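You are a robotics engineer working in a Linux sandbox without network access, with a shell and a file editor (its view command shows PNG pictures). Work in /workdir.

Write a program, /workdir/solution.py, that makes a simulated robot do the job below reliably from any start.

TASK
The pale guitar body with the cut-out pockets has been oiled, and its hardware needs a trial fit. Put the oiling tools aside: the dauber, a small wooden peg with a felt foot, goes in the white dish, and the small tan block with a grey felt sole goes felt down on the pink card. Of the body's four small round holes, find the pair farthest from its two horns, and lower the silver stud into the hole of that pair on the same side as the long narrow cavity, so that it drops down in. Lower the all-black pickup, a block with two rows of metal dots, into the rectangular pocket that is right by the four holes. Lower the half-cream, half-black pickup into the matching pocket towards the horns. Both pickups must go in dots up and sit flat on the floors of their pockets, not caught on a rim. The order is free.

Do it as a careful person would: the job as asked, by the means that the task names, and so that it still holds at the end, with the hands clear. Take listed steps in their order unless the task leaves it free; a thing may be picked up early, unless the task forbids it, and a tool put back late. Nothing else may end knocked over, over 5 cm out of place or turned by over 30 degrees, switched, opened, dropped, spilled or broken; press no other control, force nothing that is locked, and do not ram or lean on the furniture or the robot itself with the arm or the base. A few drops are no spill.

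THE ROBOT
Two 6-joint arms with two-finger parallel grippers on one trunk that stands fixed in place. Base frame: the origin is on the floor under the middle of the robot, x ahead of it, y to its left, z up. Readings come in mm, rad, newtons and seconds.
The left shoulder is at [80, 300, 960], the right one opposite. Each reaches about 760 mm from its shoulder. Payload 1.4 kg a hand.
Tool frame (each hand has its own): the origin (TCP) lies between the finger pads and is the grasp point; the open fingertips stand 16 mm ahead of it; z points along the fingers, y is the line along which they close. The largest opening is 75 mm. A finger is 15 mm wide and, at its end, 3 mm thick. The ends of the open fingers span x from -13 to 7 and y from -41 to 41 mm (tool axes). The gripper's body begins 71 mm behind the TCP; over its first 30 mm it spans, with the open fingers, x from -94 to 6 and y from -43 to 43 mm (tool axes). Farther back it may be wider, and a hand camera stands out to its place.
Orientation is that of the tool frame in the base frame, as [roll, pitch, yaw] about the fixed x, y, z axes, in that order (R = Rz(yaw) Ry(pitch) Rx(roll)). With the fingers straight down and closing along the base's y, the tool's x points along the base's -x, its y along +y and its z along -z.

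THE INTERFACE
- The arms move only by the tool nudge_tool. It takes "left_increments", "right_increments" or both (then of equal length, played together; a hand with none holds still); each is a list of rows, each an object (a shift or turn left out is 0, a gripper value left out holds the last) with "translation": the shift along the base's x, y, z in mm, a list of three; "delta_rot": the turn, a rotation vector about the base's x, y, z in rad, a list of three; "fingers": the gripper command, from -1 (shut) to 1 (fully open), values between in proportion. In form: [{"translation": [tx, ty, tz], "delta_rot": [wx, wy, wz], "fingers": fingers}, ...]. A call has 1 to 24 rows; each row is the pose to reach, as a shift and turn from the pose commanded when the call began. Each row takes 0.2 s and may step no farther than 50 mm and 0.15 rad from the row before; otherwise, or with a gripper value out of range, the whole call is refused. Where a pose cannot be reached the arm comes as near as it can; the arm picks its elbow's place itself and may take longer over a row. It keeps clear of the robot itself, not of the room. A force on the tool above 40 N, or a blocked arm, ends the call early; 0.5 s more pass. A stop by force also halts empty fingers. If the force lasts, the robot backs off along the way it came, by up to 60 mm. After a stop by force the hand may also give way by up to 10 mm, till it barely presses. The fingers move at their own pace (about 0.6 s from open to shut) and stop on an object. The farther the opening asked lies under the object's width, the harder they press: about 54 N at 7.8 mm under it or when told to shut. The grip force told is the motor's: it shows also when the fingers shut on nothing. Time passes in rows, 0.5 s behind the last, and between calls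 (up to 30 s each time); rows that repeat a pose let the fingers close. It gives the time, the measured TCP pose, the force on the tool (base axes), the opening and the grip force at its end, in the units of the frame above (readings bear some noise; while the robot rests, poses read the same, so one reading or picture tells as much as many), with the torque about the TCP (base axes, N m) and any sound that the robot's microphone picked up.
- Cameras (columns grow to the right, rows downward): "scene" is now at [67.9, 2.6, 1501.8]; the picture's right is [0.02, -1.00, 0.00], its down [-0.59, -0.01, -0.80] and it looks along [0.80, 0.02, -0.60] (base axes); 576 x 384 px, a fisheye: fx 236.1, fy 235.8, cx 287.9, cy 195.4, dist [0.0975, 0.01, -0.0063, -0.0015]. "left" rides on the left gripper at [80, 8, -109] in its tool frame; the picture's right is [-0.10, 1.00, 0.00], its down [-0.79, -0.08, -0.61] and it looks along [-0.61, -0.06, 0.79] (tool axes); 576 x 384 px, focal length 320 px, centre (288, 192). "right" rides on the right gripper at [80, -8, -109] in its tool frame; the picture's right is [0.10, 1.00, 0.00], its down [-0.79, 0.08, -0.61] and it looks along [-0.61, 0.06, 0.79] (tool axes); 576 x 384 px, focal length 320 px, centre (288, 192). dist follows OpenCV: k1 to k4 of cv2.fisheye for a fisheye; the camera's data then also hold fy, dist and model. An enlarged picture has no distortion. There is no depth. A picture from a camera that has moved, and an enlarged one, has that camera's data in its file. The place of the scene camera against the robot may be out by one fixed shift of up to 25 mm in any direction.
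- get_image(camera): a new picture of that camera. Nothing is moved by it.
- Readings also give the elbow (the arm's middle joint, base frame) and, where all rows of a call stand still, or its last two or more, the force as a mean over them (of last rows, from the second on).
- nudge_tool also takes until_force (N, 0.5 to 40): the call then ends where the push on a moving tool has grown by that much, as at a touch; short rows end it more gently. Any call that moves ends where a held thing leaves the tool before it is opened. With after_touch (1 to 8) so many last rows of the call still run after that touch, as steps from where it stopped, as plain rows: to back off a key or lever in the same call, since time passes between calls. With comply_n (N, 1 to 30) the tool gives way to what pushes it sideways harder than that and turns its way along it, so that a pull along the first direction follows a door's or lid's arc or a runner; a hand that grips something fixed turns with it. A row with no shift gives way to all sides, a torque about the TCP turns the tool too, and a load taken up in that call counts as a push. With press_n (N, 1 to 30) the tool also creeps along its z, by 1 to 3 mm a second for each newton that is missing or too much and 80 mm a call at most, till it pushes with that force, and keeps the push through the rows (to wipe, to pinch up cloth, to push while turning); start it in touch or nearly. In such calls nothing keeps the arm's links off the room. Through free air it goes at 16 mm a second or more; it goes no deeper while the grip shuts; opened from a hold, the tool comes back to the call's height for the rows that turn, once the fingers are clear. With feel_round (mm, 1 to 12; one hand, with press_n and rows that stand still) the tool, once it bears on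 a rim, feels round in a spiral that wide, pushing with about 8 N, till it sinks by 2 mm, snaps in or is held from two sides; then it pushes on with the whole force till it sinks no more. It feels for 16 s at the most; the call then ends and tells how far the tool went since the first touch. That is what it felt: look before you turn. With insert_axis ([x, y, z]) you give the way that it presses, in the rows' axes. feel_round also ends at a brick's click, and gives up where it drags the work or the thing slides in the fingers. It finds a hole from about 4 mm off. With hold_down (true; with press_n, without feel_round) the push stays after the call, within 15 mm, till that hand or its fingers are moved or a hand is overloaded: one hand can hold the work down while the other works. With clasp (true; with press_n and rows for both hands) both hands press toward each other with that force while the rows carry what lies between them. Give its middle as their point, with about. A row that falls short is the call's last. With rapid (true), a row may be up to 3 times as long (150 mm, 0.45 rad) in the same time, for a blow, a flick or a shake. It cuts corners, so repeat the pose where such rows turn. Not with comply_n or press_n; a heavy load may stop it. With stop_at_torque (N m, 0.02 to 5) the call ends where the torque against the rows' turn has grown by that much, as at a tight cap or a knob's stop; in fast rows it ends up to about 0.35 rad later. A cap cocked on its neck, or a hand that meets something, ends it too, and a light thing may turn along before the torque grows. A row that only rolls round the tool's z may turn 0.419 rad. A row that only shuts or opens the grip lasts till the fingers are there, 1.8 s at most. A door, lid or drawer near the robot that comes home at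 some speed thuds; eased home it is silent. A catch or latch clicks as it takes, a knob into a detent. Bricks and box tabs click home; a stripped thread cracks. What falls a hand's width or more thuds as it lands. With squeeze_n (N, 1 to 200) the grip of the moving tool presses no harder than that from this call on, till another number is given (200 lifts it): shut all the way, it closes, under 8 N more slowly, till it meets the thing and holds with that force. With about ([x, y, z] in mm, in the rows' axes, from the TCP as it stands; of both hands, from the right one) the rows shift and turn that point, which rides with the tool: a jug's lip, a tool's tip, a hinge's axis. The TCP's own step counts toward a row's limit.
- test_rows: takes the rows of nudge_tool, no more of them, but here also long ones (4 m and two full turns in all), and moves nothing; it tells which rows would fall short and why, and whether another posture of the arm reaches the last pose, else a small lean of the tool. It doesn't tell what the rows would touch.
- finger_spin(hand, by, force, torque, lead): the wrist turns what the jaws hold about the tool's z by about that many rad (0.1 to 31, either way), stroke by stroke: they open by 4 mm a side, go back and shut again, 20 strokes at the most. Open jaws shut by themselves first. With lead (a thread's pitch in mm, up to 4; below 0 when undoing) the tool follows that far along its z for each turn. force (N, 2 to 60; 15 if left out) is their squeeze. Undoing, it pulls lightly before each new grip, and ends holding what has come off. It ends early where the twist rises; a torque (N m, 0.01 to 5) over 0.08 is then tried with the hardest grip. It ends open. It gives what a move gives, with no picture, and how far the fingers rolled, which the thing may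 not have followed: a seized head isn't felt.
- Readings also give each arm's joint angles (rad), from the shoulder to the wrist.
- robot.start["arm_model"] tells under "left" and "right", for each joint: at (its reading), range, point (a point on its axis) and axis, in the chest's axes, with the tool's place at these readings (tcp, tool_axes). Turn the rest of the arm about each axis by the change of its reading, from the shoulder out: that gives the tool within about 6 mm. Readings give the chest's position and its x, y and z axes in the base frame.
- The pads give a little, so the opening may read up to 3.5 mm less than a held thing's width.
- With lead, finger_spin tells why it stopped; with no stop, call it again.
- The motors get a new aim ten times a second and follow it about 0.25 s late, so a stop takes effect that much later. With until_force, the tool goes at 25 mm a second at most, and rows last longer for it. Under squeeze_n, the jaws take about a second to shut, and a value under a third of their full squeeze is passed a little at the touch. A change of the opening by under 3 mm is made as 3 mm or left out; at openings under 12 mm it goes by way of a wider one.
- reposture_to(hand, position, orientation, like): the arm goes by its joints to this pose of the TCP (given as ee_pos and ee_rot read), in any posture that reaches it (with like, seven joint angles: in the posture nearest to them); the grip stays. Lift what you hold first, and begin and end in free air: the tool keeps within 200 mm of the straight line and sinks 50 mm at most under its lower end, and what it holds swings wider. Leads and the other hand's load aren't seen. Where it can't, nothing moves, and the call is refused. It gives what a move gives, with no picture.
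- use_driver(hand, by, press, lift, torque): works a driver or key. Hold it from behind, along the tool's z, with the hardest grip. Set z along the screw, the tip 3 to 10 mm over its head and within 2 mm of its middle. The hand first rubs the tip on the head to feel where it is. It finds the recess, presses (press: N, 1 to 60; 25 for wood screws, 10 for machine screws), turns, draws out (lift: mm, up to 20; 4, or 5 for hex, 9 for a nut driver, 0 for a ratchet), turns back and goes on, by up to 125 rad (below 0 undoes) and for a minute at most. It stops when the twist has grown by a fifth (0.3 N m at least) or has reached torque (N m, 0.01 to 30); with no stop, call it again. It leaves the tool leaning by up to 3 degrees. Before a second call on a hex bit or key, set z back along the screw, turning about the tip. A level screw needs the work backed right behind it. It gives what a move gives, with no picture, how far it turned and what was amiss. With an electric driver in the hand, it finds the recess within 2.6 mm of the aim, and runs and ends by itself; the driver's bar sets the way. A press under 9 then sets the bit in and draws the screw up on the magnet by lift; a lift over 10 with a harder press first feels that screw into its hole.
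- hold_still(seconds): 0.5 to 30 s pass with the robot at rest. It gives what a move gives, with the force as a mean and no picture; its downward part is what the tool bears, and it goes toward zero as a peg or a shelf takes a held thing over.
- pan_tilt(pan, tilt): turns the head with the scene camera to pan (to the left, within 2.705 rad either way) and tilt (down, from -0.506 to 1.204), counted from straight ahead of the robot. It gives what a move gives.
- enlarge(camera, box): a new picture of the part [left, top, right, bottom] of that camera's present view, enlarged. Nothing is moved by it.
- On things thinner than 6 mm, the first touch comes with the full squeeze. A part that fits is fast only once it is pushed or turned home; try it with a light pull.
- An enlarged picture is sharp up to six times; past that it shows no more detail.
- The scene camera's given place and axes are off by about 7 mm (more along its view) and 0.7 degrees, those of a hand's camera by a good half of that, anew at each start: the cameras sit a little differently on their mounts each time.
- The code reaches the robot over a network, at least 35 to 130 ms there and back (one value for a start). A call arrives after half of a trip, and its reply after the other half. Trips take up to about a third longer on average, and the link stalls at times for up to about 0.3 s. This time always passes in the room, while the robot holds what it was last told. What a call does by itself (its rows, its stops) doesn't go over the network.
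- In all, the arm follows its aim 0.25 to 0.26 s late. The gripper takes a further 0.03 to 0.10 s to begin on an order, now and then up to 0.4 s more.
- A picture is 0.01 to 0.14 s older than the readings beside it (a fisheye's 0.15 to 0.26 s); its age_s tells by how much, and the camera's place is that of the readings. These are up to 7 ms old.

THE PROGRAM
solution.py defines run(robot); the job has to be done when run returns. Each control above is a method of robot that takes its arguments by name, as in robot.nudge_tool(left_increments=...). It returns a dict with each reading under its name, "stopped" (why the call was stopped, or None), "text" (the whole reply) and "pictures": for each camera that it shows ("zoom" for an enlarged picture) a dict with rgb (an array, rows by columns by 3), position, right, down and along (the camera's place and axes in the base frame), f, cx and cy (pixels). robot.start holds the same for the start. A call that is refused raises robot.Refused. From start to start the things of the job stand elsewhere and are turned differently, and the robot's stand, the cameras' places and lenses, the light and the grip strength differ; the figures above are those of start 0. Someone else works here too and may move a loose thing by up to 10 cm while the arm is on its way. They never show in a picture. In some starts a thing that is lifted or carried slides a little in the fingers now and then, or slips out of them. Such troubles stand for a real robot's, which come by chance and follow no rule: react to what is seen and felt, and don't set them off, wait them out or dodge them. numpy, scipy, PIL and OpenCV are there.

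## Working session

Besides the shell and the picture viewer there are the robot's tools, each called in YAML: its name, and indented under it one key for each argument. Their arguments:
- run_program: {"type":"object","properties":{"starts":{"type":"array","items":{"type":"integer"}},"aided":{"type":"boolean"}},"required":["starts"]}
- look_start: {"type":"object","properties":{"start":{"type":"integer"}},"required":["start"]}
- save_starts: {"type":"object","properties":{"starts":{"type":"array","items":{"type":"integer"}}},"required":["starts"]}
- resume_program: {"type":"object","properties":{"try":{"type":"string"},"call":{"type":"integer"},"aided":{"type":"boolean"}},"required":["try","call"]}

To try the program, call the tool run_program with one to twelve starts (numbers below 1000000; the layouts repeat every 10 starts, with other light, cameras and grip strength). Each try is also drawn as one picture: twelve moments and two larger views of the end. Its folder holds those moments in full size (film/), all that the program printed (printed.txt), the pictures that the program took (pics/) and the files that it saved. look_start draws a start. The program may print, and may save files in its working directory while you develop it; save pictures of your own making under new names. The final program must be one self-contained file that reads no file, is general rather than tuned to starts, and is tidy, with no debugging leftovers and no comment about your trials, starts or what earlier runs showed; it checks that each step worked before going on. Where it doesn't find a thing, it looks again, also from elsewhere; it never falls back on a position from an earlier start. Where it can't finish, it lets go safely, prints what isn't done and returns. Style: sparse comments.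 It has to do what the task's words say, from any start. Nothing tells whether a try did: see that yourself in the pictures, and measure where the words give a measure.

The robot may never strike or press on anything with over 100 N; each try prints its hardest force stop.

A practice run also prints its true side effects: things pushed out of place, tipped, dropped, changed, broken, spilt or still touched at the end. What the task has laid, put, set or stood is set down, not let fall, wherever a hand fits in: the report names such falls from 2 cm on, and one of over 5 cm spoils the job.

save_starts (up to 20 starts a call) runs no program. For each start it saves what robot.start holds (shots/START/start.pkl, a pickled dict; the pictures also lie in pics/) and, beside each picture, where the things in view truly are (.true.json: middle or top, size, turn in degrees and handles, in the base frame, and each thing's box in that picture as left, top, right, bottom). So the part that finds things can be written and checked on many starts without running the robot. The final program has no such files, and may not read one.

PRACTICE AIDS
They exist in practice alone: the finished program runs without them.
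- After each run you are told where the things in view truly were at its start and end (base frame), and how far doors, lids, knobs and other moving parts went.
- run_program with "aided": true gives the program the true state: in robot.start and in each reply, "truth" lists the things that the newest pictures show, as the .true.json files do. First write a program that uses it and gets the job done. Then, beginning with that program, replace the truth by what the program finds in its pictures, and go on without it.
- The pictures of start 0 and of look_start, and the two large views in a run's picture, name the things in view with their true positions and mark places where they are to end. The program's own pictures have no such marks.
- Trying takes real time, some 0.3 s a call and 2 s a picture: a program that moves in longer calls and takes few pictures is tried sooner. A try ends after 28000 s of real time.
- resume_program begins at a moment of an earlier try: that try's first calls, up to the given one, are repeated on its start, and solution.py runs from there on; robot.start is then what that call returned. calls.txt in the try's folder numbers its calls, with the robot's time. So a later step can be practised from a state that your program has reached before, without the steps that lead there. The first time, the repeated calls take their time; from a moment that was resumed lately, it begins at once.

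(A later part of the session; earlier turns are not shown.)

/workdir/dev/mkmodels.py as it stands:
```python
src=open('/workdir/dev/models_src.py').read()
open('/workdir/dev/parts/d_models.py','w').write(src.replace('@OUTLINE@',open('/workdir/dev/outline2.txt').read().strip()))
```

```bash
cd /workdir/dev; for r in 038_start39 038_start36 037_start33 037_start30 038_start42; do echo $r; awk '/choose stud.*None, False/{f=1} f' ../runs/$r/trace.txt | grep -E "^(LOOK|PRESS|seated|take|inspect stud)|  held|send . 2 " | sed -E 's/#[0-9]+ share/sh/; s/moved\(cam\) \[[^]]*\] \[[^]]*\]//; s/ hits [0-9]+//' | awk '/held/{match($0,/pad in thing.*/);h=substr($0,RSTART,RLENGTH);next} /LOOK/{print substr($0,11,90),h;next} {print substr($0,1,150)}' ; done 2>&1 | cut -c1-170 | head -90
```

```text
038_start39
    send l 2 t 374.0 miss [ 1.1 -0.5 -2.4] gap 11.5 F [-0.9, 0.6, 0.9] room 0.55 [-50.2  87.5  34.6] head -29.5 tilt 35.1 roll 0.2  
take ok
PRESS [10  6] F [6.2, -3.3, 0.6]  
along 0.78 across -0.05 over -2.93 rot [-1.   0.8  0.2] elev 32 slide [-1.3 -0.1 -1.9  1.6 pad in thing [ 0.1 -0.  36.1] 
PRESS [12  6] F [0.1, -0.2, 0.5]  
along 0.31 across 0.25 over -5.10 rot [ 0.2 -0.7 -0.1] elev 32 slide [-1.3 -0.1 -1.9  1.2  pad in thing [ 0.1  0.1 36.1] 
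PRESS [12  6] F [8.3, -4.7, 1.1]  
along 0.59 across -0.69 over -9.39 rot [ 0.6 -0.8 -0.2] elev 32 slide [-1.7 -0.1 -1.5  0.6 pad in thing [-0.3  0.5 36.2] 
PRESS [13.   2.4] F [-6.6, 2.5, 0.6]  
along 0.27 across 1.05 over 0.06 rot [-0.  -0.3  0.1] elev 32 slide [-1.9 -0.1 -1.1  0.4 - pad in thing [-0.5  0.8 36.3] 
    send l 2 t 395.8 miss [-0.3  0.5  0.2] gap 23.2 F [-2.7, 2.0, -3.3] room 0.62 [-51.5  87.9  17.9] head -29.6 tilt 34.7 roll 0.8  
seated stud sh 0.97  [-45.6  84.3 -23.8] yaw 27.5 lean 0.5
inspect stud sh 0.81  [-46.   84.9 -23.8] yaw 27.5 lean 0.5
038_start36
    send r 2 t 491.5 miss [0.1 0.3 0. ] gap 11.4 F [1.2, 0.4, -0.6] room 0.58 [-50.7  82.3  36.4] head 27.3 tilt 42.8 roll 0.0  
take ok
PRESS [10  6] F [-7.4, -2.8, -0.7]  
along 0.66 across -0.12 over -0.67 rot [-0.1 -1.2 -0.2] elev 27 slide [-0.9 -0.1 -0.1  0.6 pad in thing [ 0.3  0.1 38.5] 
PRESS [12  6] F [-6.5, -4.0, 1.0]  
along -0.03 across 0.34 over -1.13 rot [ 0.2 -0.  -0.1] elev 27 slide [-0.9 -0.1 -0.1  0.6 pad in thing [ 0.3  0.1 38.5] 
PRESS [12  6] F [-3.5, -1.7, -0.3]  
along 0.21 across 0.04 over -1.09 rot [0.1 0.1 0. ] elev 27 slide [-0.9 -0.1 -0.   0.5 -0. pad in thing [ 0.3  0.1 38.5] 
PRESS [13  6] F [0.4, 0.4, 1.0] stopped in row 11 (right hand): the arm was blocked; the commanded pose is now the measured one 
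along 0.27 across -0.03 over -2.60 rot [-0.2  0.7 -0. ] elev 27 slide [-1.  -0.1  0.   0.5 pad in thing [ 0.2  0.1 38.5] 
PRESS [13  6] F [0.2, -1.0, 0.4] stopped in row 11 (right hand): the arm was blocked; the commanded pose is now the measured one 
along -0.25 across -0.11 over -13.77 rot [-0.2  1.  -0.1] elev 27 slide [-1.  -0.   0.1  0 pad in thing [ 0.1  0.  38.5] 
    send r 2 t 515.1 miss [-0.1 -0.1  0. ] gap 23.4 F [0.4, -0.3, 1.5] room 0.66 [-50.8  82.7  16.5] head 27.0 tilt 42.8 roll 0.3  
seated stud sh 0.94  [-45.8  85.4 -25.6] yaw 27.1 lean 0.2
inspect stud sh 0.88  [-46.3  85.2 -25.6] yaw 27.1 lean 0.2
037_start33
    send l 2 t 401.0 miss [-1.   0.1  2.6] gap 11.4 F [3.2, -1.5, 1.7] room 0.54 [-52.8  84.7  41.9] head -23.1 tilt 37.5 roll 0.0  
take ok
PRESS [10  6] F [-8.5, 3.8, 0.2]  
along -0.28 across 2.11 over -1.61 rot [ 1.7 -1.9 -0.3] elev 30 slide [ 1.2 -0.1  1.4 -1.5 pad in thing [ 0.7 -0.4 40.7] 
PRESS [12  6] F [-4.8, 2.2, -0.4]  
along 0.07 across 0.16 over -1.49 rot [-0.2 -0.   0.1] elev 30 slide [ 1.2 -0.1  1.4 -1.3  pad in thing [ 0.7 -0.4 40.7] 
PRESS [12  6] F [-7.9, 3.9, 0.4]  
along 0.05 across -0.00 over -1.57 rot [0.1 0.1 0.1] elev 30 slide [ 1.1 -0.1  1.6 -1.4 -0 pad in thing [ 0.6 -0.3 40.7] 
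PRESS [13  6] F [-0.3, 1.7, 0.1]  
along -0.15 across -0.23 over -0.77 rot [-0.1  0.1  0.1] elev 30 slide [ 1.2 -0.   1.5 -1. pad in thing [ 0.6 -0.4 40.7] 
PRESS [13  6] F [-7.7, 3.2, -0.5]  
along 0.04 across 0.38 over -1.43 rot [-0.1  0.4  0.1] elev 30 slide [ 1.1 -0.1  1.5 -1.   pad in thing [ 0.6 -0.3 40.7] 
PRESS [14  6] F [-5.3, 3.3, 0.1]  
along 0.09 across -0.54 over -0.99 rot [-0.3  0.4  0.1] elev 31 slide [ 1.1 -0.   1.5 -0.7 pad in thing [ 0.6 -0.4 40.7] 
    send l 2 t 433.2 miss [ 0.1 -0.1  0.3] gap 23.4 F [-5.4, 2.9, -3.8] room 0.57 [-51.7  85.5  33.6] head -22.6 tilt 37.6 roll 0.4  
seated stud sh 0.95  [-46.   85.1 -11.8] yaw 25.5 lean 2.0
inspect stud sh 0.86  [-45.7  85.4 -11.8] yaw 25.5 lean 2.0
    send l 2 t 465.8 miss [ 0.  -0.1 -0.1] gap 11.4 F [-1.6, 0.8, 0.8] room 0.59 [-51.9  86.5  31.5] head -22.6 tilt 37.5 roll -0.4  
take ok
PRESS [10  6] F [-4.4, 1.2, -0.2]  
along 0.90 across -0.26 over -1.84 rot [-1.2  0.5  0.2] elev 29 slide [-0.8  0.   0.3  0.5 pad in thing [-0.   0.3 38.5] 
PRESS [12  6] F [-7.9, 3.1, -0.1]  
along -0.15 across 0.07 over -3.92 rot [0.1 0.4 0. ] elev 30 slide [-0.8  0.   0.2  0.4  0 pad in thing [ 0.1  0.2 38.5] 
PRESS [12  6] F [-4.5, 1.7, 0.1]  
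along -0.51 across 0.03 over -4.62 rot [ 0.1  0.3 -0.1] elev 30 slide [-0.6 -0.  -0.1  0.3 pad in thing [ 0.3 -0.  38.3] 
PRESS [13.   3.8] F [-1.6, 0.2, 0.4]  
along -0.74 across -0.06 over -3.35 rot [0.1 0.  0.1] elev 30 slide [-0.2  0.  -0.7  0.3   pad in thing [ 0.7 -0.5 38.1] 
    send l 2 t 487.6 miss [-0.1  0.   1.4] gap 23.4 F [-1.7, 0.3, -1.9] room 0.64 [-51.5  87.2  18.6] head -22.4 tilt 37.3 roll -1.1  
seated stud sh 0.99  [-46.9  85.5 -24.9] yaw 25.7 lean 0.5
inspect stud sh 0.93  [-46.8  85.1 -24.9] yaw 25.7 lean 0.5
037_start30
    send l 2 t 451.9 miss [0.4 0.5 0.4] gap 11.5 F [-3.1, 1.6, 0.2] room 0.50 [-53.3  86.9  37.2] head -27.8 tilt 42.5 roll 0.1  
take ok
PRESS [10  6] F [4.3, -2.3, 1.0]  
along 0.80 across 0.93 over -1.39 rot [ 0.7 -0.6  0.1] elev 26 slide [-0.4 -0.   0.4 -0.7  pad in thing [-0.5  0.9 39.8] 
PRESS [12  6] F [-5.7, 2.3, -0.2]  
along 0.22 across 0.00 over -3.39 rot [-0.6 -0.3  0. ] elev 26 slide [-0.5  0.   0.5 -0.5  pad in thing [-0.7  0.9 39.8] 
PRESS [12  6] F [9.1, -4.7, 2.9]  
along -0.02 across -0.11 over -2.13 rot [-0.1  0.7 -0.1] elev 26 slide [-0.5  0.1  0.5 -0. pad in thing [-0.7  0.9 39.8] 
PRESS [13  6] F [4.5, -1.8, -0.9]  
along 0.41 across 0.56 over -3.97 rot [-0.2 -0.1  0.1] elev 26 slide [-0.6  0.   0.6 -0.1  pad in thing [-0.7  1.  39.8] 
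PRESS [13  6] F [-2.6, 1.9, -0.4]  
along -0.49 across 0.07 over -7.19 rot [-0.1  0.6  0.1] elev 26 slide [-0.5  0.1  0.3  0.2 pad in thing [-0.6  0.8 39.7] 
PRESS [14.   0.8] F [0.7, -0.2, 1.5] stopped in row 11 (left hand): the arm was blocked; the commanded pose is now the measured one 
along -0.11 across 0.06 over -0.47 rot [ 0.  -0.2  0.1] elev 26 slide [-0.5  0.   0.3  0.1 pad in thing [-0.6  0.8 39.7] 
    send l 2 t 483.0 miss [-0.3  0.4 -0.2] gap 23.5 F [-2.0, 0.8, 0.7] room 0.58 [-52.4  89.1  17.9] head -27.3 tilt 42.3 roll -0.3  
seated stud sh 0.98  [-46.2  85.3 -25.3] yaw 26.6 lean 0.1
inspect stud sh 0.90  [-46.5  85.2 -25.3] yaw 26.6 lean 0.1
038_start42
    send l 2 t 479.9 miss [-0.2 -0.4  0. ] gap 11.3 F [0.3, -0.5, 1.3] room 0.58 [-51.3  87.5  35.3] head -30.8 tilt 32.6 roll 0.1  
take ok
PRESS [10  6] F [-4.3, 2.5, -5.2]  
along 0.54 across 0.40 over -4.53 rot [ 0.  -0.7  0. ] elev 36 slide [ 0.2  0.1 -0.  -0.3  pad in thing [ 0.2 -0.5 38.8] 
PRESS [12  6] F [-4.3, 1.9, -0.1]  
along -0.29 across -0.10 over -5.74 rot [-0.3 -0.  -0. ] elev 36 slide [ 0.2  0.1 -0.1 -0. pad in thing [ 0.2 -0.6 38.8] 
PRESS [12  6] F [5.2, -4.0, -1.1]  
along 0.34 across 0.01 over -3.79 rot [0.  0.1 0.1] elev 36 slide [ 0.1  0.1  0.1 -0.1 -0. pad in thing [ 0.  -0.4 38.8] 
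PRESS [13.   3.5] F [-0.2, 0.0, 0.4]  
along 0.30 across 0.49 over -2.58 rot [-0.1 -0.5 -0.1] elev 35 slide [ 0.1  0.1  0.1 -0.3  pad in thing [ 0.1 -0.4 38.8] 
```

```bash
cd /workdir; ls; ls dev dev/parts; wc -l dev/parts/*.py solution.py; cat dev/build.sh
```

```text
dev
m.png
m0.png
m1.png
m2.png
pics
runs
shots
solution.py
start0
dev:
__pycache__
ba0.pkl
ba1.pkl
ba2.pkl
ba_guitar.py
ba_guitar2.py
build.sh
cams.pkl
ex.py
exp1.py
exp10.py
exp11.py
exp12.py
exp13.py
exp14.py
exp15.py
exp16.py
exp17.py
exp2.py
exp3.py
exp4.py
exp5.py
exp6.py
exp7.py
exp8.py
exp9.py
expc.py
eyes.pkl
finger_ba.py
fr1.py
fr2.py
fr3.py
fr4.pkl
fr4.py
fr5.py
fr6.py
kin0.py
last_solution.py
lib.py
mkmodels.py
models_src.py
mont.py
norm_guitar.py
outline.txt
outline2.txt
parts
parts_old_1
parts_old_2
parts_old_3
plot.py
reg.py
show.py
summ.py
t1.py
t10.py
t11.py
t12.py
t2.py
t3.py
t4.py
t5.py
t6.py
t7.py
t8.py
t9.py
tracer.py
truth.pkl
vis0.py

dev/parts:
a_geom.py
c_vision.py
d_models.py
e_arm.py
f_world.py
g_job.py
   124 dev/parts/a_geom.py
   196 dev/parts/c_vision.py
   124 dev/parts/d_models.py
   255 dev/parts/e_arm.py
   297 dev/parts/f_world.py
   381 dev/parts/g_job.py
  1469 solution.py
  2846 total
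#!/bin/bash
cd /workdir/dev; python3 mkmodels.py
if [ "$1" = final ]; then cat parts/*.py > ../solution.py; else cat parts/*.py tracer.py > ../solution.py; fi
python3 -m pyflakes ../solution.py 2>/dev/null; python3 -c "import ast;ast.parse(open('../solution.py').read())"
```

```bash
cd /workdir; cat dev/parts/g_job.py
```

```text
# ---------------------------------------------------------------- choosing grips

Grip = namedtuple("Grip", "cost arm tool width")
TILTS = np.arange(15, 56, 2.5) * DEG


def opening(width):
    return min(width + 18, 75)


def grips(world, heights, arms, thing, T, opened=opening):
    """The best grip on a thing at T for each arm, pair of faces and tilt of the hand."""
    point = apply(T, thing.grip_height * UP)
    found = {}
    for arm, (angle, width, short) in itertools.product(arms, thing.grips):
        azimuth, body = arm.azimuth(point), arm.body(opened(width))
        if thing.period:
            headings = bearing(T[:, 0]) + angle + np.array([0, np.pi])
        else:
            headings = azimuth + np.arange(-60, 61, 15) * DEG
        for heading, tilt in itertools.product(headings, TILTS):
            aside = abs(wrap(heading - azimuth))
            if aside > 110 * DEG:
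                continue
            tool = pose(point - short * turn(heading * UP)[:, 0], hand_axes(heading, tilt)) @ pose(-PAD)
            room = min(arm.room(tool), arm.room(raised(tool, 15)) + 0.05)
            clear = world.clearance(heights, apply(tool, body)) if room > 0.1 else -1
            if clear < 2:
                continue
            cost = 8 * max(0.45 - room, 0) + 0.4 * aside ** 2 + 2 * (tilt - 30 * DEG) ** 2 + 0.3 * max(6 - clear, 0)
            cost += 0.5 * (width > 60) + 0.02 * short
            key = arm.side, angle, short, tilt
            if key not in found or cost < found[key].cost:
                found[key] = Grip(cost, arm, tool, width)
    return found


def pairing(picks, places):
    """The cheapest pair of grips that agree in arm, faces and tilt, with its cost."""
    pairs = [(pick.cost + places[key].cost, pick, places[key]) for key, pick in picks.items() if key in places]
    return min(pairs, key=lambda pair: pair[0], default=(np.inf, None, None))


# ---------------------------------------------------------------- the job

class Job:
    def __init__(self, robot):
        self.robot = robot
        self.world = World(robot)
        self.arms = [Arm(robot, side) for side in ("left", "right")]
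        self.dauber, self.block, self.cream, self.black, self.stud, self.dish, self.card = self.world.things
        self.seats = {self.cream: NECK_POCKET, self.black: BRIDGE_POCKET, self.stud: STUD_HOLE}
        self.play = {self.cream: 3.0, self.black: 3.0, self.stud: 0.35}
        self.holders = {self.dauber: self.dish, self.block: self.card}
        self.order = [self.dauber, self.block, self.cream, self.black, self.stud]
        self.setbacks = Counter()

    def goal(self, thing):
        if thing in self.seats:
            return self.world.guitar @ self.seats[thing]
        holder = self.holders[thing]
        return raised(holder.T, 2 if holder is self.card else 3.5)

    def started(self, thing):
        """Whether this is the stud, and it sticks in its hole."""
        if thing is not self.stud or thing.T is None:
            return False
        return thing.T[2, 3] < TOP - 3 and np.linalg.norm((thing.T - self.goal(thing))[:2, 3]) < 8

    def release_pose(self, thing, goal):
        """Where the thing is let go: the fingers have no room in a pocket or a hole."""
        return raised(goal, {self.stud: 26, self.cream: 12, self.black: 12}.get(thing, 0))

    def relays(self, thing, heights, picks, places):
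        """Ways by a bare spot of the bench, where the thing can be taken anew."""
        world = self.world
        tint = world.plan.sample(world.plan.tint, world.plan.pixels(apply(inv(world.plan.told), world.grid)))
        taken = (np.abs(tint) > [0.45, 0.06, 0.08]).any(2) | (heights > BENCH + 1)
        taken = np.where(widened(np.uint8(taken), 4), TOP, 0)
        foot = np.vstack([thing.shape.points * [scale, scale, 0] for scale in (0.5, 1)])
        middle = world.guitar[1, 3]
        options = []
        for y, yaw in itertools.product(middle + np.arange(-120, 121, 30), np.arange(0, np.pi, 30 * DEG)):
            spots = (pose((x, y, BENCH), yaw * UP) for x in np.arange(560, 380, -5))
            spot = next((T for T in spots if world.clearance(taken, apply(T, foot)) > 0), None)
            if spot is not None:
                between = grips(world, heights, self.arms, thing, spot)
                first, second = pairing(picks, between), pairing(between, places)
                options.append((first[0] + second[0], *first[1:], spot))
        return options

    def wary(self, thing, found):
        """The grips, with those of a kind that has failed made dearer."""
        return {key: grip._replace(cost=grip.cost + 0.3 * self.setbacks[thing, grip.arm, grip.width])
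                for key, grip in found.items()}

    def choose(self, thing):
        """Grips for taking the thing and for setting it down, and where that is, if not at its goal."""
        world = self.world
        heights = world.heights(2, but=thing)
        if self.started(thing):  # taken by the rim of its head, it can go all the way with the fingers clear of the wood
            picks = grips(world, heights, self.arms, thing, raised(thing.T, 6.2))
            if not picks:
                raise Failed("no arm can push the stud down")
            return min(picks.values(), key=lambda grip: grip.cost), None, None
        picks = self.wary(thing, grips(world, heights, self.arms, thing, thing.T))
        goal = self.release_pose(thing, self.goal(thing))
        options = []
        for degrees in (0, 15, -15, 30, -30, 45, -45, 60, -60, 75, -75, 90) if thing is self.block else (0,):
            turned = goal @ pose(rot=degrees * DEG * UP)
            places = grips(world, heights - 4 * (thing in self.seats), self.arms, thing, turned, lambda width: width + 8)
            places = self.wary(thing, places)
            cost, pick, place = pairing(picks, places)
            options.append((cost + abs(degrees) / 60, pick, place, None))
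        if min(option[0] for option in options) > 1.5:
            options += [(cost + 1, *rest) for cost, *rest in self.relays(thing, heights, picks, places)]
        cost, pick, place, spot = min(options, key=lambda option: option[0])
        if pick is None or cost == np.inf:
            raise Failed(f"no arm can bring the {thing.name} to its place")
        return pick, place, spot

    def cross(self, arm, goal, gap=None):
        """Takes the hand to a pose, just high enough above all that is known to stand on the way."""
        world = self.world
        heights = world.heights(12, but=arm.held)
        points = arm.body(max(arm.gap, gap or 0))
        if arm.held:
            points = np.vstack([points, apply(arm.hold, arm.held.shape.points)])
        start = arm.tool
        for level in min(start[2, 3], goal[2, 3]) + np.arange(0, 200, 8):
            ends = [arm.eased(raised(T, max(level - T[2, 3], 0))) for T in (start, goal)]
            way = [ends[0], *arm.path(*ends, 10)]
            if min(world.clearance(heights, apply(T, points)) for T in way) > 14:
                break
        if level > start[2, 3] + 3:
            arm.move(ends[0], step=20)
            arm.settle(ends[0], 8, 5, 3 * DEG, 2)
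        arm.move(ends[1], gap=gap)
        if level > goal[2, 3] + 3:
            arm.move(arm.eased(goal), step=20)

    def take(self, thing, grip):
        world, arm = self.world, grip.arm
        relative = inv(thing.T) @ grip.tool

        def approach(height):
            return arm.above(thing.T @ relative, height)

        def sight(reach):
            return world.sight_thing(arm, thing, world.hand_view(arm, apply(thing.T, 1.2 * thing.shape.points)), reach)
        self.cross(arm, approach(55), opening(grip.width))
        world.sight_guitar(arm, [world.hand_view(arm)])
        if not sight(12):
            raise Failed(f"the {thing.name} is not where it was")
        arm.settle(approach(22), 2, 3, tries=3)
        if not sight(5):
            raise Failed(f"the {thing.name} is not where it was")
        arm.move(approach(4), step=8)
        sight(3)
        if not arm.settle(approach(0), 1.0, 1.2) and not arm.settle(approach(0), 2.5, 3, 2 * DEG, 1):
            raise Failed(f"the fingers do not get round the {thing.name}")
        hold = inv(arm.tool) @ thing.T
        arm.set_gap(0)
        if not -5 < arm.gap - grip.width < 2.5:
            arm.set_gap(opening(grip.width))
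            raise Failed(f"the fingers did not close on the {thing.name}")
        arm.held = thing
        arm.hold = arm.first_hold = pose((0, -apply(hold, thing.grip_height * UP)[1], 0)) @ hold

    def look(self, arm, goal):
        """Measures the held thing against the fingers, and the hand against the guitar if that is in view."""
        world, thing = self.world, arm.held
        points = np.vstack([apply(T, thing.shape.points) for T in (arm.tool @ arm.hold, goal)])
        views = [world.hand_view(arm), world.hand_view(arm, points)]
        world.sight_held(arm, views[1])
        seen = world.sight_guitar(arm, views)
        thing.T = arm.tool @ arm.hold
        return seen

    def sunk(self, arm, mouth):
        """Looks how far the held thing's foot is below the guitar's top."""
        if not self.look(arm, mouth):
            raise Failed("the guitar body is not where it was")
        return TOP - arm.held.T[2, 3]

    def hover(self, arm, aim, lengthwise, sideways):
        """Steers the held thing by sight till it hangs level just over the aim, within these tolerances."""
        for _ in range(10):
            self.sunk(arm, aim)
            miss = twist_between(arm.held.T, aim)
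            aside = miss[:3] @ arm.tool[:3, 1]
            skew = np.linalg.norm(miss[3:]) > 1.2 * DEG
            if miss[2] > -5 and np.linalg.norm(miss[:2]) < lengthwise and abs(aside) < sideways and not skew:
                return True
            step = 0.8 * np.r_[miss[:2], max(miss[2] + 3, -8), miss[3:] * skew]
            arm.move(nudged(arm.held.T, step) @ inv(arm.hold))
        return False

    def lift_clear(self, arm):
        arm.settle(raised(arm.tool, TOP + 8 - arm.held.T[2, 3]), 6, 3, 5 * DEG)

    def insert_pickup(self, arm, mouth, width):
        """Lowers the pickup into its pocket as far as the fingers can go without touching the wood."""
        thing, hand = arm.held, arm.body(width + 10)
        ahead = np.cross(arm.tool[:3, 1], UP)
        for offset in (0, -1.3, 1.3, 0, -2.6, 2.6):  # sight is least sure along its own line
            if not self.hover(arm, pose(offset * ahead) @ mouth, 1.15, 1.15):
                continue
            down, inside = 4.5 + thing.T[2, 3] - TOP, False
            for push in range(6):
                arm.move(raised(arm.tool, -min(down, 9)))
                sunk = self.sunk(arm, mouth)
                spare = min(apply(arm.tool, hand)[:, 2].min() - TOP - 2.5, 15 - sunk)
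                inside = (inside or sunk > 2.5) and lean_of(thing.T) < 4 * DEG
                if inside and spare > -1.5 and (spare < 2 or push > 1 and sunk > 4):
                    return
                if not inside and (push or sunk > 2.5):
                    break
                down = spare if inside else 4.5 - sunk
            self.lift_clear(arm)
        raise Failed(f"the {thing.name} does not go into its pocket")

    def start_stud(self, arm, mouth):
        """Lets the stud's tip weave lightly over the snug hole, and pushes it in far enough to stand by itself."""
        left = arm.tool[:3, 1]
        ahead = np.cross(left, UP)
        rows = np.arange(-2, 109)
        weave = (np.outer(np.interp(rows, (0, 104, 108), (0, 6.7, 3.4)), ahead)
                 + np.outer(np.interp(rows, np.r_[0, 4:104:8, 104], np.r_[0, 3.2 * (-1) ** np.arange(13), 0]), left))
        for farther, aside in ((0, 0), (0, 0), (-1.5, 1), (1.5, -1), (-1.5, -1), (1.5, 1)):
            self.hover(arm, pose((farther - 2.4) * ahead + aside * left) @ mouth, 1.5, 0.7)
            touching = raised(arm.reading, TOP - 0.5 - self.stud.T[2, 3])
            descent = [(T, 0) for T in arm.path(arm.reading, touching, 2)]
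            arm.press(8, 3, descent + [(pose(shift) @ touching, 0.7) for shift in weave])
            sunk = self.sunk(arm, mouth)
            if 1.2 < sunk < 5:
                arm.press(11, 4)
                sunk = self.sunk(arm, mouth)
            if sunk > 4 and lean_of(self.stud.T) < 7 * DEG:
                return
            self.lift_clear(arm)
        raise Failed("the stud does not go into its hole")

    def press_home(self, arm):
        goal = self.goal(self.stud)
        height = self.stud.T[2, 3] - goal[2, 3]
        for force in (10, 12, 12, 13, 13, 14):
            arm.press(force, min(height, 6))
            before, height = height, TOP - goal[2, 3] - self.sunk(arm, arm.held.T)
            if height < 0.7 or height < 2.5 and before - height < 0.4:
                break
        self.let_go(arm, self.stud.T)
        self.world.sight_seated(arm, self.stud, self.play[self.stud])

    def set_down(self, arm, goal):
        """Lowers the held thing till it stands."""
        def height():
            return (arm.tool @ arm.hold)[2, 3] - goal[2, 3]
        arm.settle(raised(goal, max(height() - 12, 6)) @ inv(arm.hold), 2, 4, tries=3)
        for _ in range(8):
            before = height()
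            if before < 0:
                return
            arm.move(raised(goal, max(before - 25, -1.5) if before < 9 else 5) @ inv(arm.hold), step=8)
            if height() < 3 and before - height() < 0.7:
                return
        raise Failed(f"the {arm.held.name} does not go down")

    def put(self, grip, spot=None):
        """Brings the held thing to its goal, or to the given spot, and lets it go."""
        world, arm, thing = self.world, grip.arm, grip.arm.held
        holder = self.holders.get(thing) if spot is None else None
        seated = spot is None and holder is None
        goal = self.goal(thing) if spot is None else spot
        spin = wrap(bearing((grip.tool @ arm.hold)[:, 0]) - bearing(goal[:, 0]))
        goal = goal @ pose(rot=(np.round(spin / np.pi) * np.pi if thing.period and not holder else spin) * UP)
        rim = TOP if seated else BENCH + DISH_HEIGHT if holder is self.dish else goal[2, 3]
        mouth = raised(goal, rim - goal[2, 3])
        self.cross(arm, arm.above(mouth @ inv(arm.hold), 18))
        if seated and thing is self.stud:
            self.start_stud(arm, mouth)
            goal = thing.T
        elif seated:
            self.insert_pickup(arm, mouth, grip.width)
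        else:
            self.look(arm, mouth)
            if holder:
                if not world.sight_thing(arm, holder, world.hand_view(arm), 15):
                    raise Failed(f"the {holder.name} is not where it was")
                goal = pose(self.goal(thing)[:3, 3], goal[:3, :3])
            self.set_down(arm, goal)
        self.let_go(arm, goal)
        if seated and thing is not self.stud:
            world.sight_seated(arm, thing, self.play[thing])

    def let_go(self, arm, T):
        wide = min(arm.gap + 12, 75)
        arm.set_gap(wide)
        for _ in range(3):
            if arm.gap < wide - 4:  # hemmed in, the fingers would drag what they press against
                arm.set_gap(0)
                arm.move(raised(arm.tool, 5))
                arm.set_gap(wide)
        arm.held.T, arm.held = T, None
        arm.move(arm.above(arm.tool, 25), step=10)

    def put_back(self, grip, origin):
        arm = grip.arm
        try:
            self.cross(arm, raised(origin, 18) @ inv(arm.hold))
            self.set_down(arm, origin)
        except Failed as why:
            print(why)
            arm.check_grip()
        if arm.held:
            self.let_go(arm, origin)

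    def attempt(self, thing):
        for arm in self.arms:
            if not arm.calibrated:
                try:
                    self.world.calibrate(arm)
                finally:
                    arm.park()
        pick, place, spot = self.choose(thing)
        arm = pick.arm
        try:
            self.take(thing, pick)
            origin = thing.T
            if place:
                self.put(place, spot)
            else:
                self.press_home(arm)
        except Failed as why:
            print(why)
            self.setbacks[thing, arm, pick.width] += 1
            arm.check_grip()
            if arm.held and self.started(thing):
                self.let_go(arm, thing.T)
            elif arm.held:
                self.put_back(pick, origin)
        arm.move(arm.above(arm.tool, 50), step=15)
        arm.park()

    def in_place(self, thing):
        if thing.T is None or self.holders.get(thing, thing).T is None:
            return False
        miss = inv(self.goal(thing)) @ thing.T
        across, height = (self.play[thing] + 3, 2.5) if thing in self.seats else (14, 5)
        return np.linalg.norm(miss[:2, 3]) < across and abs(miss[2, 3]) < height and lean_of(miss) < 4 * DEG

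    def work(self):
        for arm in self.arms:
            arm.travel(pose(arm.reading[:3, 3] + [-15, 0, 110], arm.reading[:3, :3]))
            arm.park()
        tries = dict.fromkeys(self.order, 8)
        while True:
            self.world.review(self.seats)
            thing = next((thing for thing in self.order if tries[thing] and not self.in_place(thing)), None)
            if thing is None:
                return
            if thing.T is None or self.holders.get(thing, thing).T is None:
                tries[thing] = max(tries[thing] - 4, 0)
                continue
            tries[thing] -= 1
            try:
                self.attempt(thing)
            except Failed as why:
                print(why)


def run(robot):
    job = Job(robot)
    try:
        job.work()
    except Failed as why:
        print(why)
    undone = [thing.name for thing in job.order if not job.in_place(thing)]
    print("Not in place: " + ", ".join(undone) if undone else "Everything is in place.")
```

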